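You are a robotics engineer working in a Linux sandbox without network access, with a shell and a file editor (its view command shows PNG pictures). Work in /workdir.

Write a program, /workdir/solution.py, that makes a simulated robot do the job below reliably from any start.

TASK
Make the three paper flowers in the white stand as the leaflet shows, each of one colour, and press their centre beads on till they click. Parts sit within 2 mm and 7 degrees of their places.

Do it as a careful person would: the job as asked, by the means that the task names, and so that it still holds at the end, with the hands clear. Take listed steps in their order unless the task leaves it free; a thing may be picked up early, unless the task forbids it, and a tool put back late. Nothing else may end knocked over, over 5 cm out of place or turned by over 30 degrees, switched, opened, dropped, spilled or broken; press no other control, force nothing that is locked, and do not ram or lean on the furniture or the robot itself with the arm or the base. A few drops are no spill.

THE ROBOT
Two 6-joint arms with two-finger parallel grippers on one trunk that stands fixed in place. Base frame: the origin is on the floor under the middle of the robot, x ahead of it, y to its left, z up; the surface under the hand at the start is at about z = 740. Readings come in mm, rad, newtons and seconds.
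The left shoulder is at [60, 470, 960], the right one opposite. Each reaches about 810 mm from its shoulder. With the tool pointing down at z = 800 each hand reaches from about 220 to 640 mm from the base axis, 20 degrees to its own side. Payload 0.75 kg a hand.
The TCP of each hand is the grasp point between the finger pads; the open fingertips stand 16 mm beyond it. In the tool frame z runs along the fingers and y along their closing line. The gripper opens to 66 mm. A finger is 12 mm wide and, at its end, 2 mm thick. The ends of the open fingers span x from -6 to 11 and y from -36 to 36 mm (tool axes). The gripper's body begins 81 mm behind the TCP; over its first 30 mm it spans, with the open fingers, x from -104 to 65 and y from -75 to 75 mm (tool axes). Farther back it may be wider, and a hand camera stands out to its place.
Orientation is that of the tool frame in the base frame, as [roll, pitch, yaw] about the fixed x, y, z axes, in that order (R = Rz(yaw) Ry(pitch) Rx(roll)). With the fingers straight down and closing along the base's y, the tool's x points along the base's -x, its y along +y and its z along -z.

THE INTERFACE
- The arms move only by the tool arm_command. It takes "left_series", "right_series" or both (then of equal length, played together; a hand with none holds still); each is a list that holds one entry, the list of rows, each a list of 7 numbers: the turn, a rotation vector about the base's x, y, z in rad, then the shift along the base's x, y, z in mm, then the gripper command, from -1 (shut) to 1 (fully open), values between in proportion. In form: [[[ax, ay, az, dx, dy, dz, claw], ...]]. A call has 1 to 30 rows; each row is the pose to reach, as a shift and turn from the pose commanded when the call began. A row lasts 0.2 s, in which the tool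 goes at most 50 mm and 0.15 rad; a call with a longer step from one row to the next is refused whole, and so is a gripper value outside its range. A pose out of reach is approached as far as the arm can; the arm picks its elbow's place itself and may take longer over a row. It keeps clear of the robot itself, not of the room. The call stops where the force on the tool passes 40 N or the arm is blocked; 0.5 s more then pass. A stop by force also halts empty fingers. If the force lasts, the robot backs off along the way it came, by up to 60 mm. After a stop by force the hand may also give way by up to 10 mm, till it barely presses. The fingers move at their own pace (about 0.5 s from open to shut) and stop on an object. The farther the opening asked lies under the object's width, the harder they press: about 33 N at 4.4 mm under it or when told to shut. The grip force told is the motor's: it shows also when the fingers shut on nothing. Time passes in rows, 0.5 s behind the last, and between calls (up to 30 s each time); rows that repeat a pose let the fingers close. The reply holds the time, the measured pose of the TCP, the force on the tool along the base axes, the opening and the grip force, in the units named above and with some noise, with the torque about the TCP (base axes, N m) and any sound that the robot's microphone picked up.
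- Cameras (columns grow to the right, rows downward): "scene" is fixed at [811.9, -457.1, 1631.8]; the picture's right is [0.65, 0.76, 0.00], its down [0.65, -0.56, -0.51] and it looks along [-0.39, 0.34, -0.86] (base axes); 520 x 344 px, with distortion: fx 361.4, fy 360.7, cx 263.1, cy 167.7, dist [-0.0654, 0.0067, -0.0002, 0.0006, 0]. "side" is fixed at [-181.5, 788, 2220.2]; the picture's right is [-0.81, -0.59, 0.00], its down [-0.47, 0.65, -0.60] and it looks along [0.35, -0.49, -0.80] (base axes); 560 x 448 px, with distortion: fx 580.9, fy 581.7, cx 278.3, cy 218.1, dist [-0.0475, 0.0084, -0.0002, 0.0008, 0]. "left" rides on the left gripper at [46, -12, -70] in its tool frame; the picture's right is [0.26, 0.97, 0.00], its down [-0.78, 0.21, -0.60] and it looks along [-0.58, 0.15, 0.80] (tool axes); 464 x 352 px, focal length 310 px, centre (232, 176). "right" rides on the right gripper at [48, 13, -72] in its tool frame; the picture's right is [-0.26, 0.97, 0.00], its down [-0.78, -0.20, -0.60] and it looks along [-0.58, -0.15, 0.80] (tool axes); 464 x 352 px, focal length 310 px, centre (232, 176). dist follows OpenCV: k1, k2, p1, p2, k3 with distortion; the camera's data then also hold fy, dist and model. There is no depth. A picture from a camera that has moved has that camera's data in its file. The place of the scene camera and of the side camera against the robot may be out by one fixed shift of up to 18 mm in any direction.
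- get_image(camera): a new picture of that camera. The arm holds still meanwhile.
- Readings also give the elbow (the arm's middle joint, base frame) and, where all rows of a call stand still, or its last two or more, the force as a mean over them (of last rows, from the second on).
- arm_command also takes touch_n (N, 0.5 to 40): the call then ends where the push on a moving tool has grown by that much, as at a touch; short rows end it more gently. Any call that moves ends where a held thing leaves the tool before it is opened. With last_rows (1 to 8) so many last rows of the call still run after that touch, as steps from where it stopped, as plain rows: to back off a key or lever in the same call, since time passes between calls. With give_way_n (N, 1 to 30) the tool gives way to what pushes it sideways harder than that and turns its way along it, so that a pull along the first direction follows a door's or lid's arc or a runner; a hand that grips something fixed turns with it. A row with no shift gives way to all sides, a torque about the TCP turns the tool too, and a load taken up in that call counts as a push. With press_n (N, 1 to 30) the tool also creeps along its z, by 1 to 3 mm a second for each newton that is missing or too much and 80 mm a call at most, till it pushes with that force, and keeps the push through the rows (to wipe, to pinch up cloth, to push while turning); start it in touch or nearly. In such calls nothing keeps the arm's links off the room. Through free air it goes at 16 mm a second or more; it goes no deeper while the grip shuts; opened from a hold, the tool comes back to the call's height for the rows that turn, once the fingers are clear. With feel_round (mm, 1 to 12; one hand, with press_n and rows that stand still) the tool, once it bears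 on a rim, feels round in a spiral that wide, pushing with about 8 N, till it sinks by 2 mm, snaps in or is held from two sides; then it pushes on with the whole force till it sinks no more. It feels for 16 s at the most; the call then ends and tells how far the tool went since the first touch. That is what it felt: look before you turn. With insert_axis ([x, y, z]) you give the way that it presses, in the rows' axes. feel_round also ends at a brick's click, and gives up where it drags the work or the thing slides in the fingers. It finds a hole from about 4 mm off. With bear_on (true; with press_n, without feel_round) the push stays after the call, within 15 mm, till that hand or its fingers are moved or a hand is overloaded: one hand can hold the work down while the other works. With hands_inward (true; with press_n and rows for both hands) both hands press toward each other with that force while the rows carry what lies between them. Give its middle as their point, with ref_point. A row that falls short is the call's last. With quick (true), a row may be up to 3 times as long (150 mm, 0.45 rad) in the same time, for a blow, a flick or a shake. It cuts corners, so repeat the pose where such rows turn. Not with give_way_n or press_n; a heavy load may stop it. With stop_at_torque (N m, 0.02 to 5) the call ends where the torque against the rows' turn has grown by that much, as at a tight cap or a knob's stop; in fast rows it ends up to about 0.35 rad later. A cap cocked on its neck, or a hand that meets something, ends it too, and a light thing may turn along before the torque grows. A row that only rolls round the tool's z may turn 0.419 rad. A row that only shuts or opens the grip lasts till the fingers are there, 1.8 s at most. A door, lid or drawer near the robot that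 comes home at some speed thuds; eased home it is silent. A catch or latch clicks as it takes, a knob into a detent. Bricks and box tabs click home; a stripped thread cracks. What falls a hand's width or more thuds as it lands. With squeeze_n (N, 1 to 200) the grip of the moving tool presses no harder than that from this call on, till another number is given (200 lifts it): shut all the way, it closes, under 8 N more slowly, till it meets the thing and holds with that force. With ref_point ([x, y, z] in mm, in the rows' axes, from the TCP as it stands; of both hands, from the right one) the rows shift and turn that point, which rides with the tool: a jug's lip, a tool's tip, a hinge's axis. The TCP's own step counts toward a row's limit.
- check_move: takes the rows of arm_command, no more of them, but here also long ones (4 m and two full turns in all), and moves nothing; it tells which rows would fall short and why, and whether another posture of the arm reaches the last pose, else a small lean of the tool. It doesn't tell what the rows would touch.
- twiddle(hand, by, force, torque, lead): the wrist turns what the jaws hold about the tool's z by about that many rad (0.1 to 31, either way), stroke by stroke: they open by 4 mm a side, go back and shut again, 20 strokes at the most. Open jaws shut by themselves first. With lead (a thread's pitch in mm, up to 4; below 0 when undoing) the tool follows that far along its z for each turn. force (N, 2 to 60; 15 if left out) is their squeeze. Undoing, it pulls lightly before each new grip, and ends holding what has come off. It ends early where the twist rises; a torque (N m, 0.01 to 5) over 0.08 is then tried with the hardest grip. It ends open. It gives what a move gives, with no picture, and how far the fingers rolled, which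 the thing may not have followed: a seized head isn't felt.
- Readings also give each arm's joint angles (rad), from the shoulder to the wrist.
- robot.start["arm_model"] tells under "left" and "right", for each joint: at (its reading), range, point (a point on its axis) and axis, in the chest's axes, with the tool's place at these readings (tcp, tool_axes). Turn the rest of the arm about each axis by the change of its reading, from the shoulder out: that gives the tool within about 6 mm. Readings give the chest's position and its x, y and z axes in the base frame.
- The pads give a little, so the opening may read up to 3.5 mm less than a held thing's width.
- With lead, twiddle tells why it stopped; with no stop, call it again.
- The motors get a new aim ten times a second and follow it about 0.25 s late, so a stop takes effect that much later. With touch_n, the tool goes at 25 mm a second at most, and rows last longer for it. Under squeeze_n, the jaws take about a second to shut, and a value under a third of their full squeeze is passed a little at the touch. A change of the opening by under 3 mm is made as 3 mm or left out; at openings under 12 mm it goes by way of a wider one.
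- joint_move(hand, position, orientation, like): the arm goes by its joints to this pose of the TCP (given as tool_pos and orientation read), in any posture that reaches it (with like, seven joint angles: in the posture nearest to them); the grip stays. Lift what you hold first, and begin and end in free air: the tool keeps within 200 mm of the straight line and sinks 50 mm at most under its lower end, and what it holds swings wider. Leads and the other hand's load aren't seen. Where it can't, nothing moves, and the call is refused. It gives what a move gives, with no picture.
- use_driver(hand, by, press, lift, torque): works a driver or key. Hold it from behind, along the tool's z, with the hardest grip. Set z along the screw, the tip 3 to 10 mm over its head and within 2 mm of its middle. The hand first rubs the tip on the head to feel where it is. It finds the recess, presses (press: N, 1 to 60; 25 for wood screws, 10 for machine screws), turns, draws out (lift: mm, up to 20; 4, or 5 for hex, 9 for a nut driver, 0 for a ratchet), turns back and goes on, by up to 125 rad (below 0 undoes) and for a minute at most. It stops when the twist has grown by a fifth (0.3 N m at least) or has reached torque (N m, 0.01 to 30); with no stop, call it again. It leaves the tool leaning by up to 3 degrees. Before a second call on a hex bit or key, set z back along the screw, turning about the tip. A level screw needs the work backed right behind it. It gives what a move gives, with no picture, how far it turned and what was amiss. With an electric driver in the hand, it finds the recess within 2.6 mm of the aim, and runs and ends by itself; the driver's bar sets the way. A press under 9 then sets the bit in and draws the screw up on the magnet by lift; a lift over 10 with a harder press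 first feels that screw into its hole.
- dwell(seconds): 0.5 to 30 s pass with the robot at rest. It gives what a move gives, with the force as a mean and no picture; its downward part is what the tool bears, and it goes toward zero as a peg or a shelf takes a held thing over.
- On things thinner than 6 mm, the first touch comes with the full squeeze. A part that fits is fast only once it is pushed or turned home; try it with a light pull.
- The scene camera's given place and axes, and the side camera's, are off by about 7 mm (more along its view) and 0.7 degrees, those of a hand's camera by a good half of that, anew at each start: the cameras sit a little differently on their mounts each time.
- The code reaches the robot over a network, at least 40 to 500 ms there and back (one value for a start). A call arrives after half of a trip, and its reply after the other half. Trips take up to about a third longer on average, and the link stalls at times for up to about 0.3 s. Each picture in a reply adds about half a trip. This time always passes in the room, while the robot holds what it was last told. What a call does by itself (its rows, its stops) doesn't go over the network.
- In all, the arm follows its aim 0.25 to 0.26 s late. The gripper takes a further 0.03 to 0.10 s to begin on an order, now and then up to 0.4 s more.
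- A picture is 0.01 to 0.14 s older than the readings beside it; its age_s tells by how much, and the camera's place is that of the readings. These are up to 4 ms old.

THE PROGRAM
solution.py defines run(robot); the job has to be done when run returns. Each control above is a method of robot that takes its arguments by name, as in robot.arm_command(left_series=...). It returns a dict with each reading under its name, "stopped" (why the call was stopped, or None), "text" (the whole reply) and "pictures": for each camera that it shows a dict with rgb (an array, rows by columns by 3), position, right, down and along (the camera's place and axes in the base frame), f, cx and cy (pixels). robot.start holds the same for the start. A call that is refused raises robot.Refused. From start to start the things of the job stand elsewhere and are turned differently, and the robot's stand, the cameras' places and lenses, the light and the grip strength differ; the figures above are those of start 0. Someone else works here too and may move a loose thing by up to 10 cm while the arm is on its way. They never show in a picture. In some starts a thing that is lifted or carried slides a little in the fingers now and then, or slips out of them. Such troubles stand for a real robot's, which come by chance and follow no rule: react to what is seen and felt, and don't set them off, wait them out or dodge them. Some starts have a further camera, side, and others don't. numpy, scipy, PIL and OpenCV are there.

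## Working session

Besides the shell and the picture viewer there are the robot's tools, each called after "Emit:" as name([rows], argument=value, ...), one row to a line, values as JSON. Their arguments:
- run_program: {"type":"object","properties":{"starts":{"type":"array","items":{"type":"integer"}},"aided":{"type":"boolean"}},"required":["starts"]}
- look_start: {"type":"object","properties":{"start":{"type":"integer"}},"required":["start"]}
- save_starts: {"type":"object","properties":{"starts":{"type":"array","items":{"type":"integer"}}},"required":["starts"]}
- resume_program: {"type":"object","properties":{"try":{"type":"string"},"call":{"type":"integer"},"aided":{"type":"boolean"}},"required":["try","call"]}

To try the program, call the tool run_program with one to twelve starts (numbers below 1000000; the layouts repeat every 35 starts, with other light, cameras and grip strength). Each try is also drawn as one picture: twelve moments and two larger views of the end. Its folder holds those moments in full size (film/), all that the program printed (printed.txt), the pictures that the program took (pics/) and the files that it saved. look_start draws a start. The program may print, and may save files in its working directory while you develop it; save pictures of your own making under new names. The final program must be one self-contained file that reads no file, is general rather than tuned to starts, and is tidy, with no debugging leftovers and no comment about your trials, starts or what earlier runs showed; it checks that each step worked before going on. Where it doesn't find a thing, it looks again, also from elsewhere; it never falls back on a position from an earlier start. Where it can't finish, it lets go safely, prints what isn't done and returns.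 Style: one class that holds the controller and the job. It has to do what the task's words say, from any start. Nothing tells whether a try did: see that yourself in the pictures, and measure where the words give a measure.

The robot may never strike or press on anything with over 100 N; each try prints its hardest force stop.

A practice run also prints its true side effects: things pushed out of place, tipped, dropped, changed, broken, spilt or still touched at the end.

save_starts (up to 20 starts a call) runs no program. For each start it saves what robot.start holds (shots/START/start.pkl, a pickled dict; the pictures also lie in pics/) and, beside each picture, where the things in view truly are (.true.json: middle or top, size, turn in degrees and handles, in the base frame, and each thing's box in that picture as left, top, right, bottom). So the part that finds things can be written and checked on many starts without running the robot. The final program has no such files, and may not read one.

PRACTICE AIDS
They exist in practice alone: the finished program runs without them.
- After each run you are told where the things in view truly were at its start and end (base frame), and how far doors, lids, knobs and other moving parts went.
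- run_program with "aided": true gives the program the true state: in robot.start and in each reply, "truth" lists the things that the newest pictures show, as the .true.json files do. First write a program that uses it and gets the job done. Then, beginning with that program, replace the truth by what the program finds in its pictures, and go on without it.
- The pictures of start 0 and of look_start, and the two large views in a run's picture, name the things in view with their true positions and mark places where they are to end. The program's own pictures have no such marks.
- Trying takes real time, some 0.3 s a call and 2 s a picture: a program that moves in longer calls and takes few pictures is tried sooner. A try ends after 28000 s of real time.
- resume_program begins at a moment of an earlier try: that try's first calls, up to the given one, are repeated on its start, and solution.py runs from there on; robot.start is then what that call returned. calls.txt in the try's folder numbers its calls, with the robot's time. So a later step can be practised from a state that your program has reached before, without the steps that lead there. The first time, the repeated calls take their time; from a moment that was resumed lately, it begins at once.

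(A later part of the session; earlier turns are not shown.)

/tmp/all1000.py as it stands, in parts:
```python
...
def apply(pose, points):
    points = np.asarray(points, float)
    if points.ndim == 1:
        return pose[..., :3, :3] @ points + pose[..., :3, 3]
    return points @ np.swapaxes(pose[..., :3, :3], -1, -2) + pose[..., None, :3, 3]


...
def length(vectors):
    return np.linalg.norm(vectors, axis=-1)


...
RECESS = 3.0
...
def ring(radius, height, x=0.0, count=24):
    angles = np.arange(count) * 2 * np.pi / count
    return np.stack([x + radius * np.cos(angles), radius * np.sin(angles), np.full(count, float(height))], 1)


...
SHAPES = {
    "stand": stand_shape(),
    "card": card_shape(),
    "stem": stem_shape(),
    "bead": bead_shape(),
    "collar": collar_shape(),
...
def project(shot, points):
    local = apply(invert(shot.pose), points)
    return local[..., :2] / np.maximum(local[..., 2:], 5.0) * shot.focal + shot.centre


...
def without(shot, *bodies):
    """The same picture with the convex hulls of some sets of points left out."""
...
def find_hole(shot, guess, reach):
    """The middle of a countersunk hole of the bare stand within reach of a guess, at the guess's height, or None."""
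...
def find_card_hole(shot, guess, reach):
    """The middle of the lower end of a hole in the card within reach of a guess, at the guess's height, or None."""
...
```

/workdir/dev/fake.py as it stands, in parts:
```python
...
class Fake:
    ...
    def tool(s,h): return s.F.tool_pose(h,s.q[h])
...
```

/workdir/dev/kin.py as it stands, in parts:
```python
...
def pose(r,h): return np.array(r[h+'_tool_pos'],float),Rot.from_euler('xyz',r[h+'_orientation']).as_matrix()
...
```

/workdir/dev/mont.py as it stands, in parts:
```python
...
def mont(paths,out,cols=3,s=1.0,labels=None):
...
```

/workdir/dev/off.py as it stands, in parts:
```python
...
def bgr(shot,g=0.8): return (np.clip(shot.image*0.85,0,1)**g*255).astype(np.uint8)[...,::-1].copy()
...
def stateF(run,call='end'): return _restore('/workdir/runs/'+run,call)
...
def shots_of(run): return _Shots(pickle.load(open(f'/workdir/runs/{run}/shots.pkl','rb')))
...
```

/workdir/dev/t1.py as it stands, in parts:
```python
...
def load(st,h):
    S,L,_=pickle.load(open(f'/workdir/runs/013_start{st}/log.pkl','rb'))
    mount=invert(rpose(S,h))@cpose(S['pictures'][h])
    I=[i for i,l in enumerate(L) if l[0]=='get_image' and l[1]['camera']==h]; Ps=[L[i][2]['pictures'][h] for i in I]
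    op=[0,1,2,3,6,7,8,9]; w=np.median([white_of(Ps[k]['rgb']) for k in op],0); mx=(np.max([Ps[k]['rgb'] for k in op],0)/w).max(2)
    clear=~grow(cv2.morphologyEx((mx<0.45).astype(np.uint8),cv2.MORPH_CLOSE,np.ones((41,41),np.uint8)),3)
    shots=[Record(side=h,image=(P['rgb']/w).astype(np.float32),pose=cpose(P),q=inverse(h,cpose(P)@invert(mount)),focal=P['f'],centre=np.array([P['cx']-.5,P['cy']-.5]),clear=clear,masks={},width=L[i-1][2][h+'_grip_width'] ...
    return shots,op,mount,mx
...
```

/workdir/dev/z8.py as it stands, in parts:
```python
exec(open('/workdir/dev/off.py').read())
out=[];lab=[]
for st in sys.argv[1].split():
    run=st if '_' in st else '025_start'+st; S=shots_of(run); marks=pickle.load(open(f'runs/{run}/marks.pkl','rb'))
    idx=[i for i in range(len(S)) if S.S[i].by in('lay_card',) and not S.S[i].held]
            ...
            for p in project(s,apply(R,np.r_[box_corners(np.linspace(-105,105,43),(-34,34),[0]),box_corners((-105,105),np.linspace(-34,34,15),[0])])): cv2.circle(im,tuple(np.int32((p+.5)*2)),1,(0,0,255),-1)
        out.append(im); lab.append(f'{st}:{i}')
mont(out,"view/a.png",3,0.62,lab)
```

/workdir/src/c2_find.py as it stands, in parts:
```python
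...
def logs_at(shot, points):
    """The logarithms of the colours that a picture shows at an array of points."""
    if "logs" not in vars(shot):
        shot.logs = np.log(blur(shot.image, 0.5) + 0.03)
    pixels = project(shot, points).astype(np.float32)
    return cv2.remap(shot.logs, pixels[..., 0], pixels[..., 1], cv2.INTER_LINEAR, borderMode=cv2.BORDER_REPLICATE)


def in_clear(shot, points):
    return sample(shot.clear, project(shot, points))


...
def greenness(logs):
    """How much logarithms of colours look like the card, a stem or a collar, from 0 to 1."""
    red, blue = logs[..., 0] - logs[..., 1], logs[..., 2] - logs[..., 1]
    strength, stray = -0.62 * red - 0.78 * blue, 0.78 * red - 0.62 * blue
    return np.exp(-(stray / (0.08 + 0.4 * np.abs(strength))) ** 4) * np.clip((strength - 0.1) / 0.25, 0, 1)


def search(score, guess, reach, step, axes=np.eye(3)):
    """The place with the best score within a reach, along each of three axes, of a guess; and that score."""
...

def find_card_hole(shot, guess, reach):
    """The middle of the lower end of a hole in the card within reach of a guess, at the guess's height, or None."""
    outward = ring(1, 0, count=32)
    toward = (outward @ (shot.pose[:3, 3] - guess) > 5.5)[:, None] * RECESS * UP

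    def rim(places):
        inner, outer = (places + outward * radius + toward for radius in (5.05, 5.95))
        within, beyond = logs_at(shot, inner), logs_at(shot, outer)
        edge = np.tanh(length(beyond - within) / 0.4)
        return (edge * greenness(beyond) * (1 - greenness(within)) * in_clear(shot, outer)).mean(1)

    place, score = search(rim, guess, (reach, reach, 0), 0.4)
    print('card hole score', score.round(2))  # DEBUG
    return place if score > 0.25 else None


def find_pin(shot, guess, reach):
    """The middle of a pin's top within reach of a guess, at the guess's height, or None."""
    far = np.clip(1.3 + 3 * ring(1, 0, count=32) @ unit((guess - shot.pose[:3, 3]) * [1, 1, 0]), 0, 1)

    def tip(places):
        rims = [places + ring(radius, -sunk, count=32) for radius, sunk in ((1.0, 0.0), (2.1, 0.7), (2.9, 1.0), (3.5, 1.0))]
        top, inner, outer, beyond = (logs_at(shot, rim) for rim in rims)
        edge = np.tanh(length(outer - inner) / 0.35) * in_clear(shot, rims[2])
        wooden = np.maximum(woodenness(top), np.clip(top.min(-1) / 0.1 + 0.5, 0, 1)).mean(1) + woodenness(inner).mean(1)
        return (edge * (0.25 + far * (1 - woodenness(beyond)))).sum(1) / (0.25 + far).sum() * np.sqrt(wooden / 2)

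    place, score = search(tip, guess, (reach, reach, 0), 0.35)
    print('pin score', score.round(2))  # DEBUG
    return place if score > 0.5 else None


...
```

View /workdir/view/a.png

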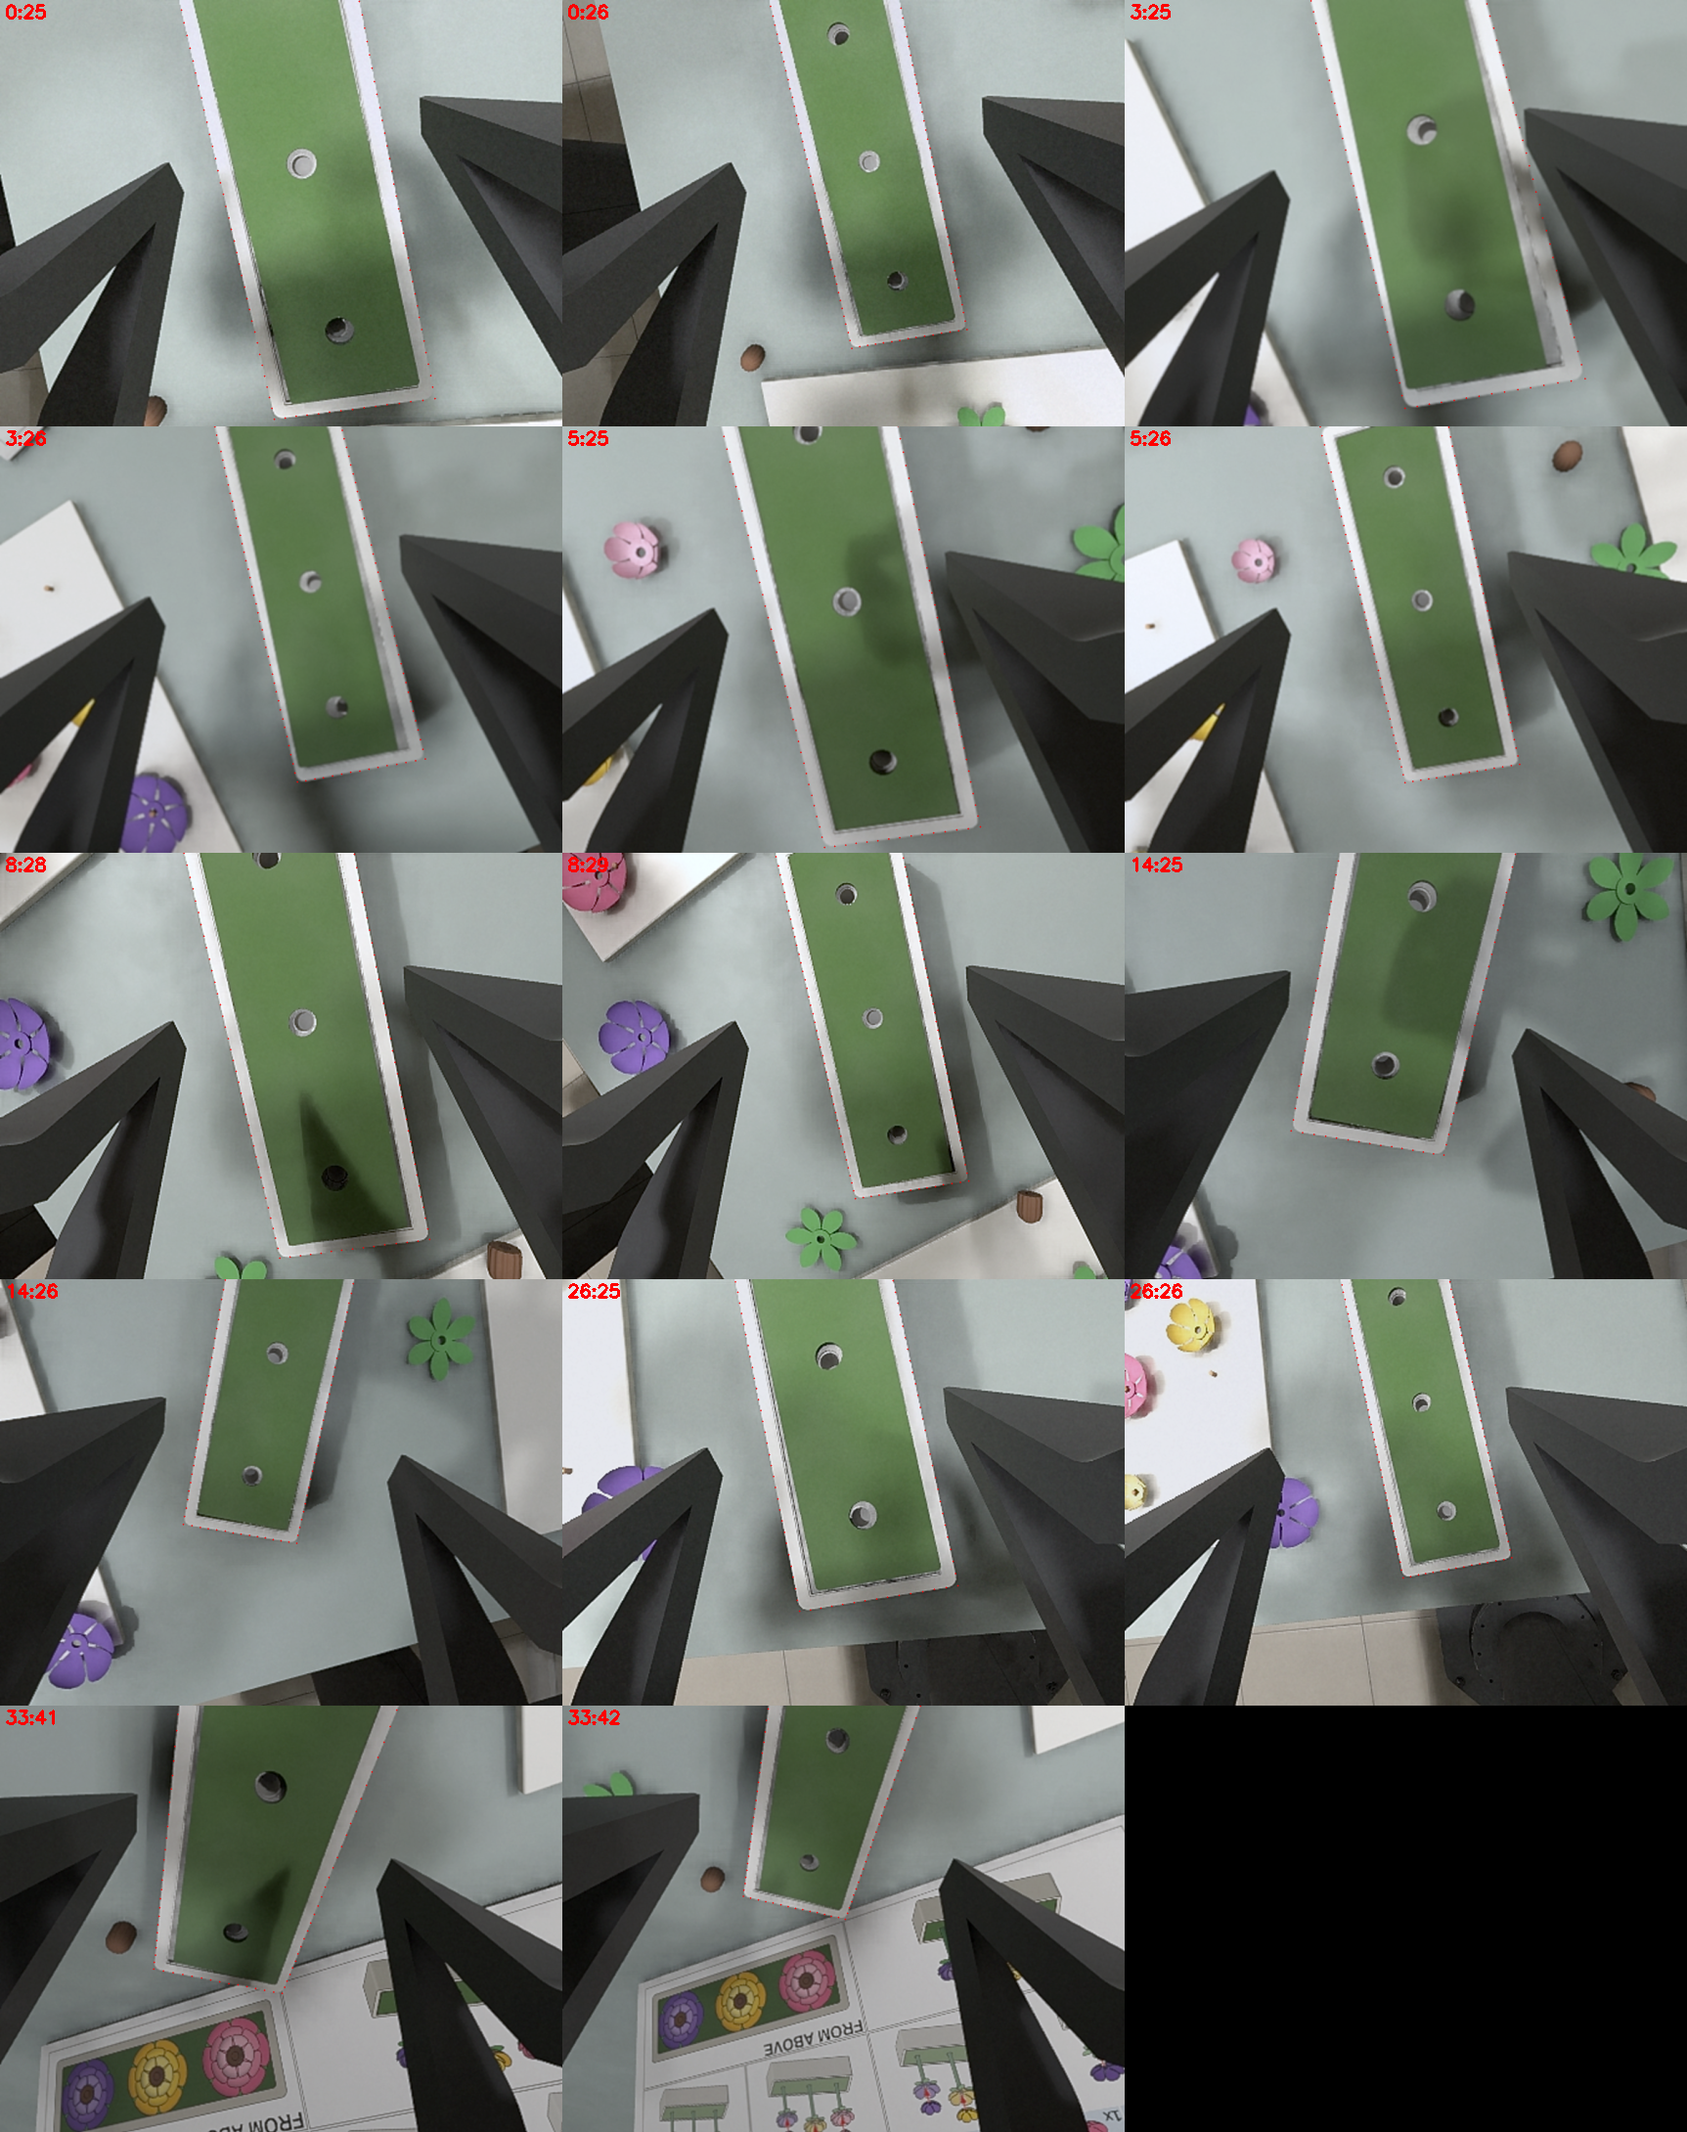

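```bash
cd /workdir && for d in runs/025_start*; do echo $d $(grep -h "^calls" $d/trace.txt) $(stat -c '%y' $d/solution.py $d/trace.txt $d/film.png | cut -c12-19); done; grep -h "^==" runs/025_start5/trace.txt | head -30; sed -n 1,12p runs/025_start5/calls.txt; grep -h "^calls" runs/02[0-4]*/printed.txt
```

```text
runs/025_start0 calls 264 pics 54 clock 515.9 real s 1274 cpu 55 21:31:05 21:52:20 00:00:00
runs/025_start1 calls 109 pics 45 clock 277.6 real s 533 cpu 58 21:31:58 21:40:52 00:00:00
runs/025_start14 calls 526 pics 194 clock 1010.0 real s 1928 cpu 53 21:31:57 22:04:07 00:00:00
runs/025_start26 calls 319 pics 62 clock 513.9 real s 1189 cpu 52 21:31:56 21:51:46 00:00:00
runs/025_start3 calls 285 pics 82 clock 479.4 real s 1226 cpu 66 21:31:06 21:51:33 00:00:00
runs/025_start33 calls 315 pics 81 clock 599.9 real s 1328 cpu 69 21:31:05 21:53:14 00:00:00
runs/025_start5 calls 255 pics 82 clock 552.2 real s 1168 cpu 63 21:31:03 21:50:32 00:00:00
runs/025_start8 calls 286 pics 72 clock 565.8 real s 1152 cpu 64 21:31:59 21:51:12 00:00:00
== call 45 t 78 card None
== call 53 t 123 card None
== call 69 t 158 stem pink
== call 77 t 173 stem pink
== call 96 t 214 stem purple
== call 104 t 230 stem purple
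== call 121 t 267 stem yellow
== call 129 t 286 stem yellow
== call 146 t 322 stem yellow
== call 171 t 369 stem yellow
== call 218 t 450 stem yellow
== call 218 t 450 stem yellow
== call 223 t 466 stem yellow
== call 224 t 472 stem yellow
== call 229 t 482 stem yellow
== call 230 t 487 stem yellow
== call 235 t 497 stem yellow
== call 236 t 503 stem yellow
== call 241 t 512 stem yellow
== call 242 t 518 stem yellow
== call 247 t 528 stem yellow
== call 248 t 534 stem yellow
== call 253 t 544 stem yellow
1 1.8 s joint_move
2 3.5 s joint_move
3 8.6 s arm_command
4 10.2 s arm_command
5 10.6 s get_image
6 13.3 s arm_command
7 13.6 s get_image
8 15.8 s arm_command
9 16.2 s get_image
10 19.6 s arm_command
11 19.8 s get_image
12 23.4 s arm_command
calls 24
calls 112
calls 106
calls 86
```

```bash
cd /workdir && cat > dev/z9.py <<'E'
exec(open('/workdir/dev/off.py').read())
import io,contextlib
out=[];lab=[];K=6
for st in sys.argv[1].split():
    run=st if '_' in st else '025_start'+st; S=shots_of(run); marks=pickle.load(open(f'runs/{run}/marks.pkl','rb')); n=0
    for i in range(len(S)):
        if S.S[i].by!='peek' or S.S[i].held[0]!='stem': continue
        n+=1
        if n>5: break
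        s=S[i]; F=stateF(run,max(k for k in marks if k!='end' and k<s.call))
        v=without(s,apply(s.tool@s.held[2],SHAPES['stem'].hull*[1.3,1.3,1]))
        fl=[f for f in F.flowers if 'stem' not in f.parts][0]; g=apply(F.stand.pose,[fl.x,0,-3]); f=io.StringIO()
        with contextlib.redirect_stdout(f): a=find_card_hole(v,g,5); b=find_hole(v,g,5)
        print(st,i,f.getvalue().replace('\n',' '),None if a is None else (a-g).round(1),None if b is None else (b-g).round(1))
        c=project(s,g).astype(int); im=cv2.resize(bgr(s),None,fx=K,fy=K,interpolation=cv2.INTER_CUBIC)
        for q,r,col in ((a,5.5,(0,0,255)),(b,4.1,(255,0,0))):
            if q is not None:
                for p in project(s,q+ring(r,0 if r>5 else -.9,count=20)): cv2.circle(im,tuple(np.int32((p+.5)*K)),1,col,-1)
        im=np.pad(im,((150,150),(150,150),(0,0))); c=np.clip(c,0,[463,351])*K+150
        out.append(im[c[1]-120:c[1]+120,c[0]-120:c[0]+120]); lab.append(f'{st}:{i}')
mont(out,"view/a.png",8,0.85,lab) 
E
python3 dev/z9.py "0 3 5 8 14 26 33"
```

```text
0 29 card hole score 0.43 hole score 0.7  [ 1.  -0.2  0. ] [1.9 0.  0. ]
0 31 card hole score 0.8 hole score 1.03  [ 1.1 -0.1  0. ] [1.7 2.8 0. ]
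0 33 card hole score 0.0 hole score 0.0  None None
0 35 card hole score 0.0 hole score 0.0  None None
0 40 card hole score 0.45 hole score 0.94  [ 0.1 -0.1  0. ] [1.  0.3 0. ]
3 29 card hole score 0.45 hole score 0.3  [ 0.7 -4.2  0. ] None
3 30 card hole score 0.52 hole score 0.54  [-1.1 -2.6  0. ] [-1.5  4.8  0. ]
3 32 card hole score 0.41 hole score 0.27  [-0.6 -1.5  0. ] None
3 33 card hole score 0.47 hole score 0.35  [ 1.7 -3.2  0. ] None
3 34 card hole score 0.39 hole score 0.34  [-0.8 -1.2  0. ] None
5 29 card hole score 0.38 hole score 0.94  [ 1.3 -1.1  0. ] [ 0.9 -0.6  0. ]
5 34 card hole score 0.42 hole score 0.98  [-0.2  1.   0. ] [ 0.  -0.3  0. ]
5 39 card hole score 0.42 hole score 0.62  [-1.6 -0.4  0. ] [-0.5 -0.5  0. ]
5 40 card hole score 0.52 hole score 0.83  [0.5 2.1 0. ] [0.6 0.7 0. ]
5 42 card hole score 0.47 hole score 0.66  [-0.2  1.7  0. ] [-0.6  0.2  0. ]
8 32 card hole score 0.71 hole score 0.83  [ 0.2 -0.3  0. ] [-0.4  3.   0. ]
8 34 card hole score 0.52 hole score 1.19  [-1.4  0.   0. ] [0.1 1.1 0. ]
8 36 card hole score 0.0 hole score 0.0  None None
8 38 card hole score 0.0 hole score 0.0  None None
8 40 card hole score 0.0 hole score 0.0  None None
14 29 card hole score 0.52 hole score 0.91  [1.4 0.  0. ] [0.  2.9 0. ]
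14 31 card hole score 0.46 hole score 0.97  [ 0.6 -0.4  0. ] [-0.9 -0.2  0. ]
14 36 card hole score 0.41 hole score 0.94  [ 0.3 -0.5  0. ] [0. 1. 0.]
14 38 card hole score 0.41 hole score 0.8  [ 0.6 -0.7  0. ] [0.7 1.2 0. ]
14 43 card hole score 0.51 hole score 0.78  [1.5 2.4 0. ] [1.  1.2 0. ]
26 29 card hole score 0.5 hole score 0.99  [ 1.  -0.3  0. ] [0.7 0.6 0. ]
26 31 card hole score 0.55 hole score 1.16  [1.8 0.8 0. ] [1.4 0.  0. ]
26 33 card hole score 0.0 hole score 0.0  None None
26 35 card hole score 0.0 hole score 0.0  None None
26 37 card hole score 0.0 hole score 0.0  None None
33 45 card hole score 0.39 hole score 0.89  [-1.2 -0.2  0. ] [-2.3  1.5  0. ]
33 47 card hole score 0.3 hole score 1.31  [-0.5  1.1  0. ] [-1.1  0.8  0. ]
33 52 card hole score 0.32 hole score 0.91  [0.5 2.2 0. ] [-0.7  0.7  0. ]
33 54 card hole score 0.36 hole score 0.82  [0.6 1.6 0. ] [-0.5  0.6  0. ]
33 61 card hole score 0.4 hole score 1.01  [1.6 0.3 0. ] [-0.2  0.7  0. ]
```

View /workdir/view/a.png

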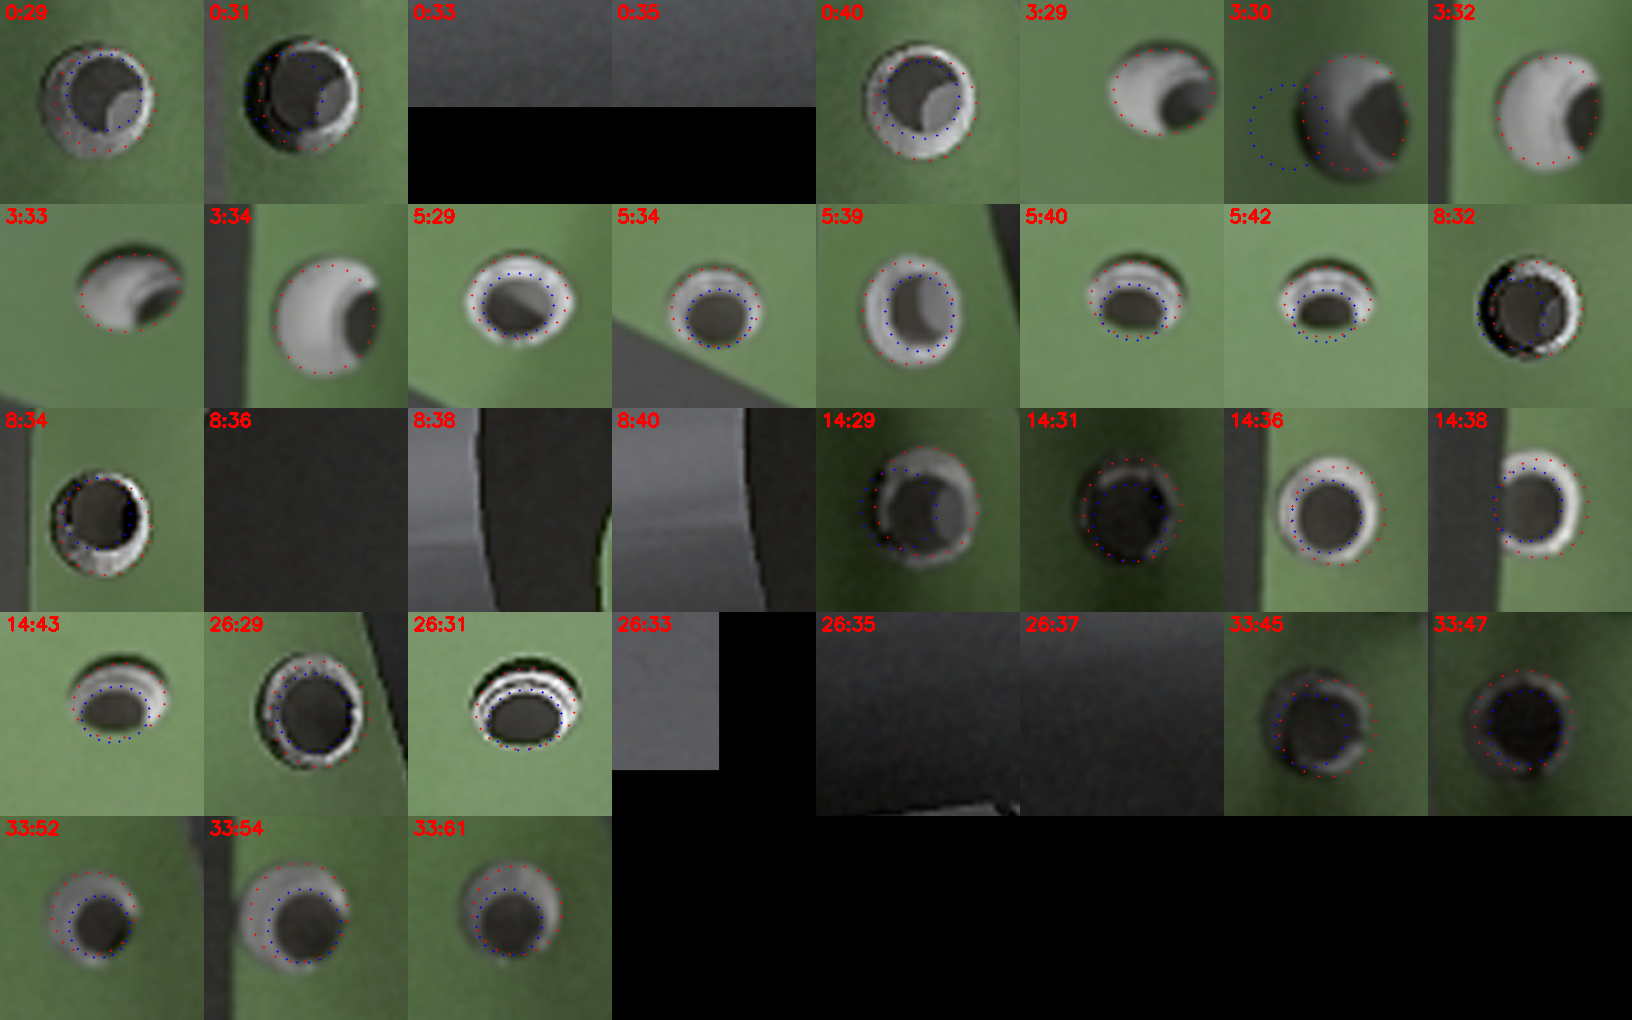

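```bash
cd /workdir && python3 - <<'E'
s=open('src/c2_find.py').read()
a=s.index("def find_card_hole"); b=s.index("def find_pin")
new='''def find_card_hole(shot, guess, reach):
    """The middle of a hole of the stand under the card, within reach of a guess and at its height, or None."""
    def rim(places):
        inner, outer = (places + ring(RADIUS + step, RECESS, count=32) for step in (-0.45, 0.45))
        within, beyond = logs_at(shot, inner), logs_at(shot, outer)
        paler = np.maximum(greenness(beyond) - greenness(within), 0)
        edge = np.maximum(np.tanh(length(beyond - within) / 0.4), paler)
        return (edge * greenness(logs_at(shot, places + ring(7, RECESS, count=32))) * in_clear(shot, outer)).mean(1)

    place, score = search(rim, guess, (reach, reach, 0), 0.4)
    print('card hole score', score.round(2))  # DEBUG
    if score < 0.35:
        return None
    bore = find_hole(shot, place, 0.8)
    return place if bore is None else bore


'''
s=s[:a]+new+s[b:]
open('src/c2_find.py','w').write(s)
E
cat > /tmp/r.py <<'E'
exec(open('/workdir/dev/off.py').read())
import io,contextlib
T=[]
for st in "0 3 5 8 14 26 33".split():
    run='025_start'+st; S=shots_of(run); marks=pickle.load(open(f'runs/{run}/marks.pkl','rb')); n=0
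    for i in range(len(S)):
        if S.S[i].by!='peek' or S.S[i].held[0]!='stem': continue
        n+=1
        if n>2: break
        s=S[i]; F=stateF(run,max(k for k in marks if k!='end' and k<s.call))
        fl=[f for f in F.flowers if 'stem' not in f.parts][0]; g=apply(F.stand.pose,[fl.x,0,-3]); row=[]
        for RADIUS in (5.1,5.3,5.5,5.7,5.9,6.1):
            f=io.StringIO()
            with contextlib.redirect_stdout(f): a=find_card_hole(s,g,5)
            row.append(float(f.getvalue().split()[3]))
        T.append(row); print(st,i,row)
print(np.mean(T,0))
E
python3 /tmp/r.py
```

```text
0 29 [0.8, 0.84, 0.9, 0.93, 0.96, 0.89]
0 31 [0.94, 0.93, 0.95, 0.98, 0.97, 0.96]
3 29 [0.83, 0.88, 0.91, 0.9, 0.84, 0.82]
3 30 [0.82, 0.82, 0.87, 0.9, 0.88, 0.86]
5 29 [0.88, 0.88, 0.87, 0.92, 0.92, 0.9]
5 34 [0.79, 0.79, 0.78, 0.79, 0.75, 0.7]
8 32 [0.93, 0.96, 0.97, 0.97, 0.96, 0.93]
8 34 [0.9, 0.92, 0.92, 0.93, 0.94, 0.92]
14 29 [0.87, 0.89, 0.86, 0.86, 0.89, 0.87]
14 31 [0.83, 0.86, 0.82, 0.8, 0.79, 0.73]
26 29 [0.97, 0.97, 0.96, 0.97, 0.95, 0.94]
26 31 [0.95, 0.94, 0.95, 0.95, 0.96, 0.96]
33 45 [0.82, 0.84, 0.81, 0.81, 0.82, 0.8]
33 47 [0.81, 0.84, 0.83, 0.76, 0.79, 0.74]
[0.87 0.88 0.89 0.89 0.89 0.86]
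```

```bash
cd /workdir && python3 - <<'E'
s=open('src/c2_find.py').read()
a=s.index("def find_card_hole"); b=s.index("def find_pin")
new='''def find_card_hole(shot, guess, reach):
    """The middle of a hole of the stand under the card, within reach of a guess and at its height, or None."""
    def rim(places):
        rims = [places + ring(radius, RECESS, count=32) for radius in (5.2, 6.1, 7.0)]
        within, beyond, card = (logs_at(shot, points) for points in rims)
        edge = np.tanh(length(beyond - within) / 0.7) + np.maximum(greenness(beyond) - greenness(within), 0)
        return (edge * np.exp(-length(card - beyond) ** 2 / 0.3) * greenness(card) * in_clear(shot, rims[1])).mean(1)

    place, score = search(rim, guess, (reach, reach, 0), 0.4)
    print('card hole score', score.round(2))  # DEBUG
    if score < 0.4:
        return None
    bore = find_hole(shot, place, 0.4)
    return place if bore is None else bore


'''
s=s[:a]+new+s[b:]
open('src/c2_find.py','w').write(s)
s=open('dev/z9.py').read()
s=s.replace("a=find_card_hole(v,g,5); b=find_hole(v,g,5)","b=find_card_hole(v,g,5); fh=find_hole; find_hole=lambda *a:None; a=find_card_hole(v,g,5); find_hole=fh").replace("ring(r,0 if r>5","ring(r,3 if r>5").replace("(a,5.5,","(a,5.65,")
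open('dev/z9.py','w').write(s)
E
python3 dev/z9.py "0 3 5 8 14 26 33" | cut -c1-140
```

```text
0 29 card hole score 1.16 hole score 0.66 card hole score 1.16  [0.6 0.1 0. ] [1.3 0.3 0. ]
0 31 card hole score 0.97 hole score 0.48 card hole score 0.97  [0.9 0.  0. ] [0.9 0.  0. ]
0 33 card hole score 0.0 card hole score 0.0  None None
0 35 card hole score 0.0 card hole score 0.0  None None
0 40 card hole score 1.37 hole score 0.94 card hole score 1.37  [ 0.5 -0.1  0. ] [1.  0.3 0. ]
3 29 card hole score 1.02 hole score 0.17 card hole score 1.02  [-1.  -3.2  0. ] [-1.  -3.2  0. ]
3 30 card hole score 0.8 hole score -0.02 card hole score 0.8  [-1.1 -3.   0. ] [-1.1 -3.   0. ]
3 32 card hole score 0.99 hole score 0.14 card hole score 0.99  [-1.8 -2.6  0. ] [-1.8 -2.6  0. ]
3 33 card hole score 0.83 hole score 0.11 card hole score 0.83  [-1.2 -2.9  0. ] [-1.2 -2.9  0. ]
3 34 card hole score 0.99 hole score 0.18 card hole score 0.99  [-1.5 -2.4  0. ] [-1.5 -2.4  0. ]
5 29 card hole score 1.05 hole score 0.81 card hole score 1.05  [-0.6 -0.4  0. ] [ 0.2 -0.6  0. ]
5 34 card hole score 0.95 hole score 0.98 card hole score 0.95  [-0.6 -0.6  0. ] [-0.7 -0.2  0. ]
5 39 card hole score 1.1 hole score 0.62 card hole score 1.1  [-0.2 -0.2  0. ] [-0.5 -0.5  0. ]
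5 40 card hole score 0.89 hole score 0.67 card hole score 0.89  [ 0.1 -0.5  0. ] [ 0.2 -0.9  0. ]
5 42 card hole score 0.8 hole score 0.59 card hole score 0.8  [-1.  -1.3  0. ] [-0.5 -1.8  0. ]
8 32 card hole score 1.03 hole score 0.4 card hole score 1.03  [ 0.  -0.4  0. ] [ 0.  -0.4  0. ]
8 34 card hole score 1.0 hole score 0.78 card hole score 1.0  [-0.9 -0.3  0. ] [-0.5  0.5  0. ]
8 36 card hole score 0.0 card hole score 0.0  None None
8 38 card hole score 0.0 card hole score 0.0  None None
8 40 card hole score 0.0 card hole score 0.0  None None
14 29 card hole score 0.94 hole score 0.67 card hole score 0.94  [ 1.1 -0.4  0. ] [0.4 0.2 0. ]
14 31 card hole score 0.84 hole score 0.72 card hole score 0.84  [ 0.6 -0.4  0. ] [-0.2  0.4  0. ]
14 36 card hole score 1.06 hole score 0.77 card hole score 1.06  [ 0.6 -0.3  0. ] [0.7 0.5 0. ]
14 38 card hole score 0.8 hole score 0.44 card hole score 0.8  [ 1.  -0.6  0. ] [ 1.  -0.6  0. ]
14 43 card hole score 0.82 hole score 0.62 card hole score 0.82  [ 1.  -0.5  0. ] [ 0.3 -0.3  0. ]
26 29 card hole score 1.1 hole score 0.82 card hole score 1.1  [ 1.4 -0.2  0. ] [1.4 0.2 0. ]
26 31 card hole score 0.78 hole score 0.37 card hole score 0.78  [ 0.6 -1.5  0. ] [ 0.6 -1.5  0. ]
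26 33 card hole score 0.0 card hole score 0.0  None None
26 35 card hole score 0.0 card hole score 0.0  None None
26 37 card hole score 0.0 card hole score 0.0  None None
33 45 card hole score 0.82 hole score 0.81 card hole score 0.82  [-1.5  0.1  0. ] [-2.   0.9  0. ]
33 47 card hole score 0.81 hole score 1.31 card hole score 0.81  [-1.   0.4  0. ] [-1.1  0.8  0. ]
33 52 card hole score 0.82 hole score 0.91 card hole score 0.82  [0.1 1.4 0. ] [-0.7  0.7  0. ]
33 54 card hole score 0.72 hole score 0.83 card hole score 0.72  [0.2 1.  0. ] [-0.6  0.6  0. ]
33 61 card hole score 1.02 hole score 0.8 card hole score 1.02  [1.3 0.2 0. ] [0.5 0.2 0. ]
```

View /workdir/view/a.png

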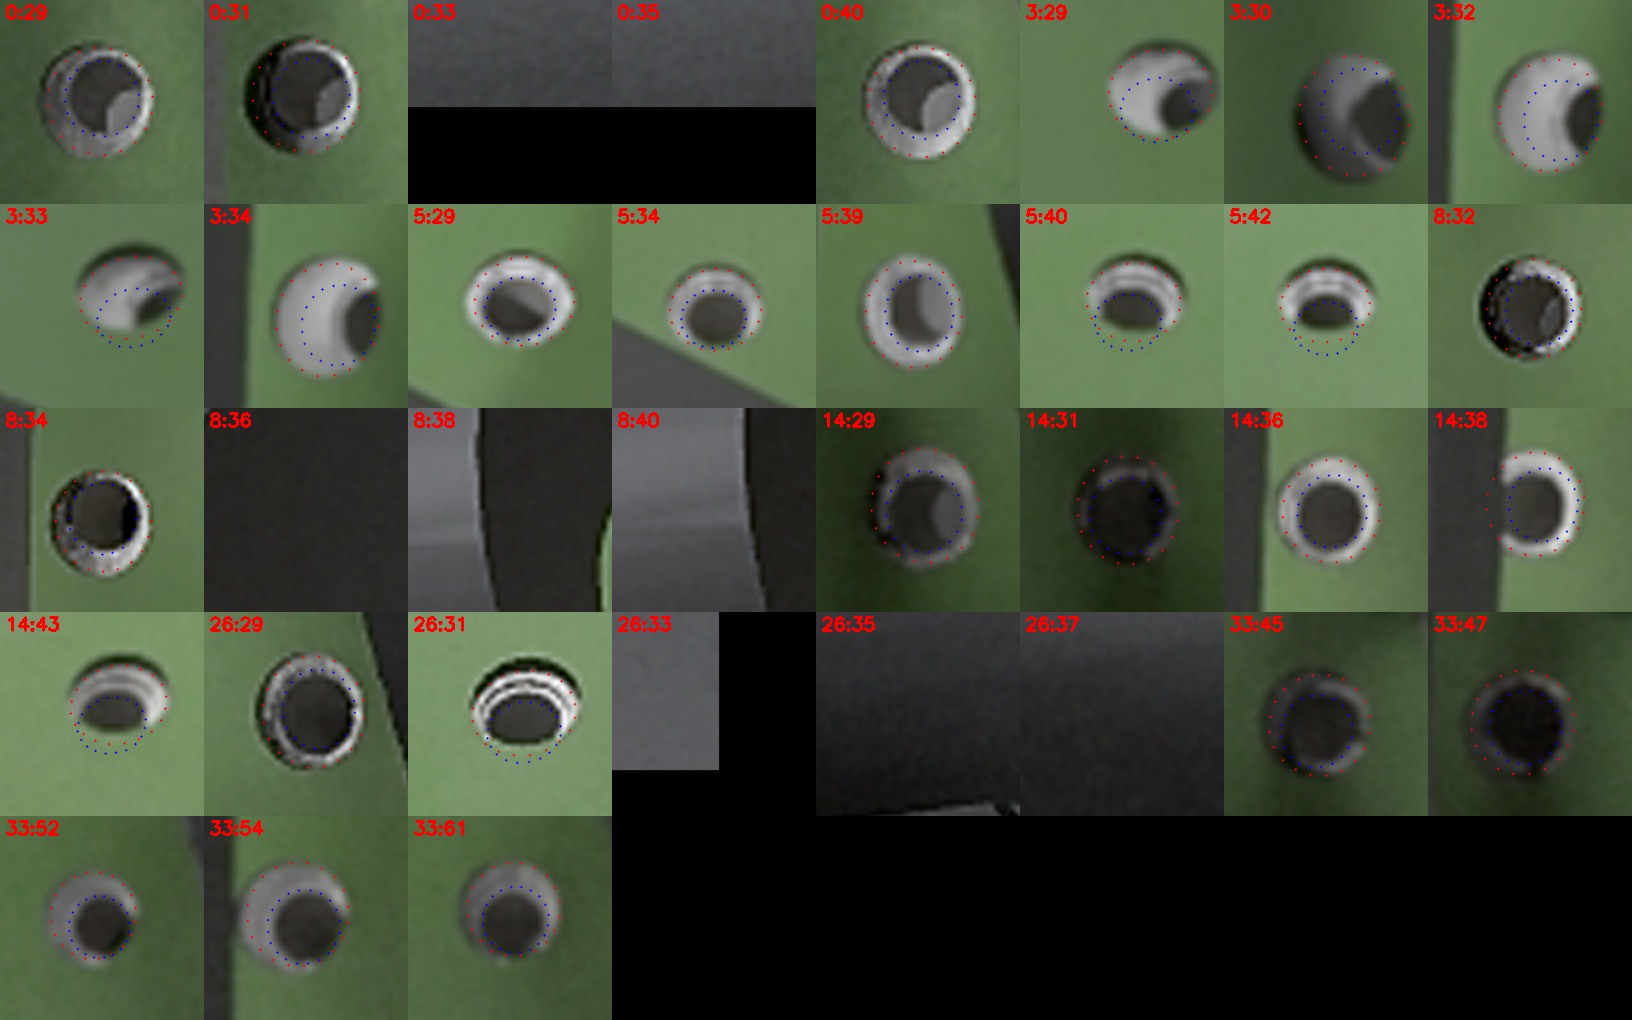

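```bash
cd /workdir && python3 - <<'E'
s=open('src/c2_find.py').read()
a=s.index("def find_card_hole"); b=s.index("def find_pin")
new='''def find_card_hole(shot, guess, reach):
    """The middle of a hole of the stand under the card, within reach of a guess and at its height, or None."""
    way = guess - shot.pose[:3, 3]
    walled = np.clip(ring(RECESS, 0, count=32) @ way / -way[2] - 0.2, 0, 1)

    def rim(places):
        rims = [places + ring(radius, height, count=32) for height in (RECESS, 0) for radius in (5.2, 6.1)]
        within, card, floor, wall = (logs_at(shot, points) for points in rims)
        upper = np.tanh(length(card - within) / 0.7) + np.maximum(greenness(card) - greenness(within), 0)
        lower = np.tanh((floor - wall).mean(-1) / 0.7)
        return ((upper * greenness(card) + walled * lower) * in_clear(shot, rims[1])).mean(1)

    place, score = search(rim, guess, (reach, reach, 0), 0.4)
    print('card hole score', score.round(2))  # DEBUG
    if score < 0.5:
        return None
    bore = find_hole(shot, place, 0.4)
    return place if bore is None else bore


'''
s=s[:a]+new+s[b:]
open('src/c2_find.py','w').write(s)
E
python3 dev/z9.py "0 3 5 8 14 26 33" | grep -v None| cut -c1-140
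```

```text
0 29 card hole score 1.21 hole score 0.66 card hole score 1.21  [0.7 0.2 0. ] [1.3 0.3 0. ]
0 31 card hole score 1.48 hole score 0.54 card hole score 1.48  [0.8 0.  0. ] [1.5 0.8 0. ]
0 40 card hole score 1.39 hole score 0.94 card hole score 1.39  [0.5 0.1 0. ] [1.  0.3 0. ]
3 29 card hole score 1.41 hole score 0.12 card hole score 1.41  [-0.6 -3.4  0. ] [-0.6 -3.4  0. ]
3 30 card hole score 1.23 hole score -0.0 card hole score 1.23  [-1.2 -3.1  0. ] [-1.2 -3.1  0. ]
3 32 card hole score 1.22 hole score 0.14 card hole score 1.22  [-1.6 -2.5  0. ] [-1.6 -2.5  0. ]
3 33 card hole score 1.19 hole score 0.05 card hole score 1.19  [-0.7 -2.9  0. ] [-0.7 -2.9  0. ]
3 34 card hole score 1.23 hole score 0.18 card hole score 1.23  [-1.4 -2.3  0. ] [-1.4 -2.3  0. ]
5 29 card hole score 1.2 hole score 0.86 card hole score 1.2  [-0.4 -0.3  0. ] [ 0.4 -0.6  0. ]
5 34 card hole score 1.01 hole score 0.98 card hole score 1.01  [-0.6 -0.3  0. ] [ 0.  -0.3  0. ]
5 39 card hole score 1.27 hole score 0.62 card hole score 1.27  [-0.3 -0.2  0. ] [-0.5 -0.5  0. ]
5 40 card hole score 1.1 hole score 0.83 card hole score 1.1  [0.2 0.  0. ] [0.6 0.7 0. ]
5 42 card hole score 0.93 hole score 0.66 card hole score 0.93  [-0.8  0.7  0. ] [-0.6  0.2  0. ]
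8 32 card hole score 1.69 hole score 0.25 card hole score 1.69  [ 0.1 -0.2  0. ] [ 0.1 -0.2  0. ]
8 34 card hole score 1.43 hole score 0.78 card hole score 1.43  [-1.  -0.3  0. ] [-0.5  0.5  0. ]
14 29 card hole score 1.25 hole score 0.67 card hole score 1.25  [ 1.  -0.5  0. ] [0.4 0.2 0. ]
14 31 card hole score 1.07 hole score 0.72 card hole score 1.07  [ 0.6 -0.4  0. ] [-0.2  0.4  0. ]
14 36 card hole score 0.94 hole score 0.77 card hole score 0.94  [ 0.5 -0.2  0. ] [0.6 0.6 0. ]
14 38 card hole score 0.81 hole score 0.41 card hole score 0.81  [ 0.8 -0.7  0. ] [ 0.8 -0.7  0. ]
14 43 card hole score 1.09 hole score 0.69 card hole score 1.09  [1.2 0.  0. ] [1.  0.8 0. ]
26 29 card hole score 1.75 hole score 0.82 card hole score 1.75  [ 1.5 -0.2  0. ] [1.4 0.2 0. ]
26 31 card hole score 1.29 hole score 0.93 card hole score 1.29  [ 1.  -1.3  0. ] [ 1.5 -0.5  0. ]
33 45 card hole score 0.98 hole score 0.88 card hole score 0.98  [-1.4  0.6  0. ] [-2.1  1.4  0. ]
33 47 card hole score 0.77 hole score 1.31 card hole score 0.77  [-1.7  0.6  0. ] [-1.1  0.8  0. ]
33 52 card hole score 0.83 hole score 0.89 card hole score 0.83  [0.  1.7 0. ] [-0.6  0.9  0. ]
33 54 card hole score 0.77 hole score 0.83 card hole score 0.77  [0.1 1.  0. ] [-0.6  0.6  0. ]
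33 61 card hole score 1.07 hole score 0.8 card hole score 1.07  [1.3 0.3 0. ] [0.5 0.2 0. ]
```

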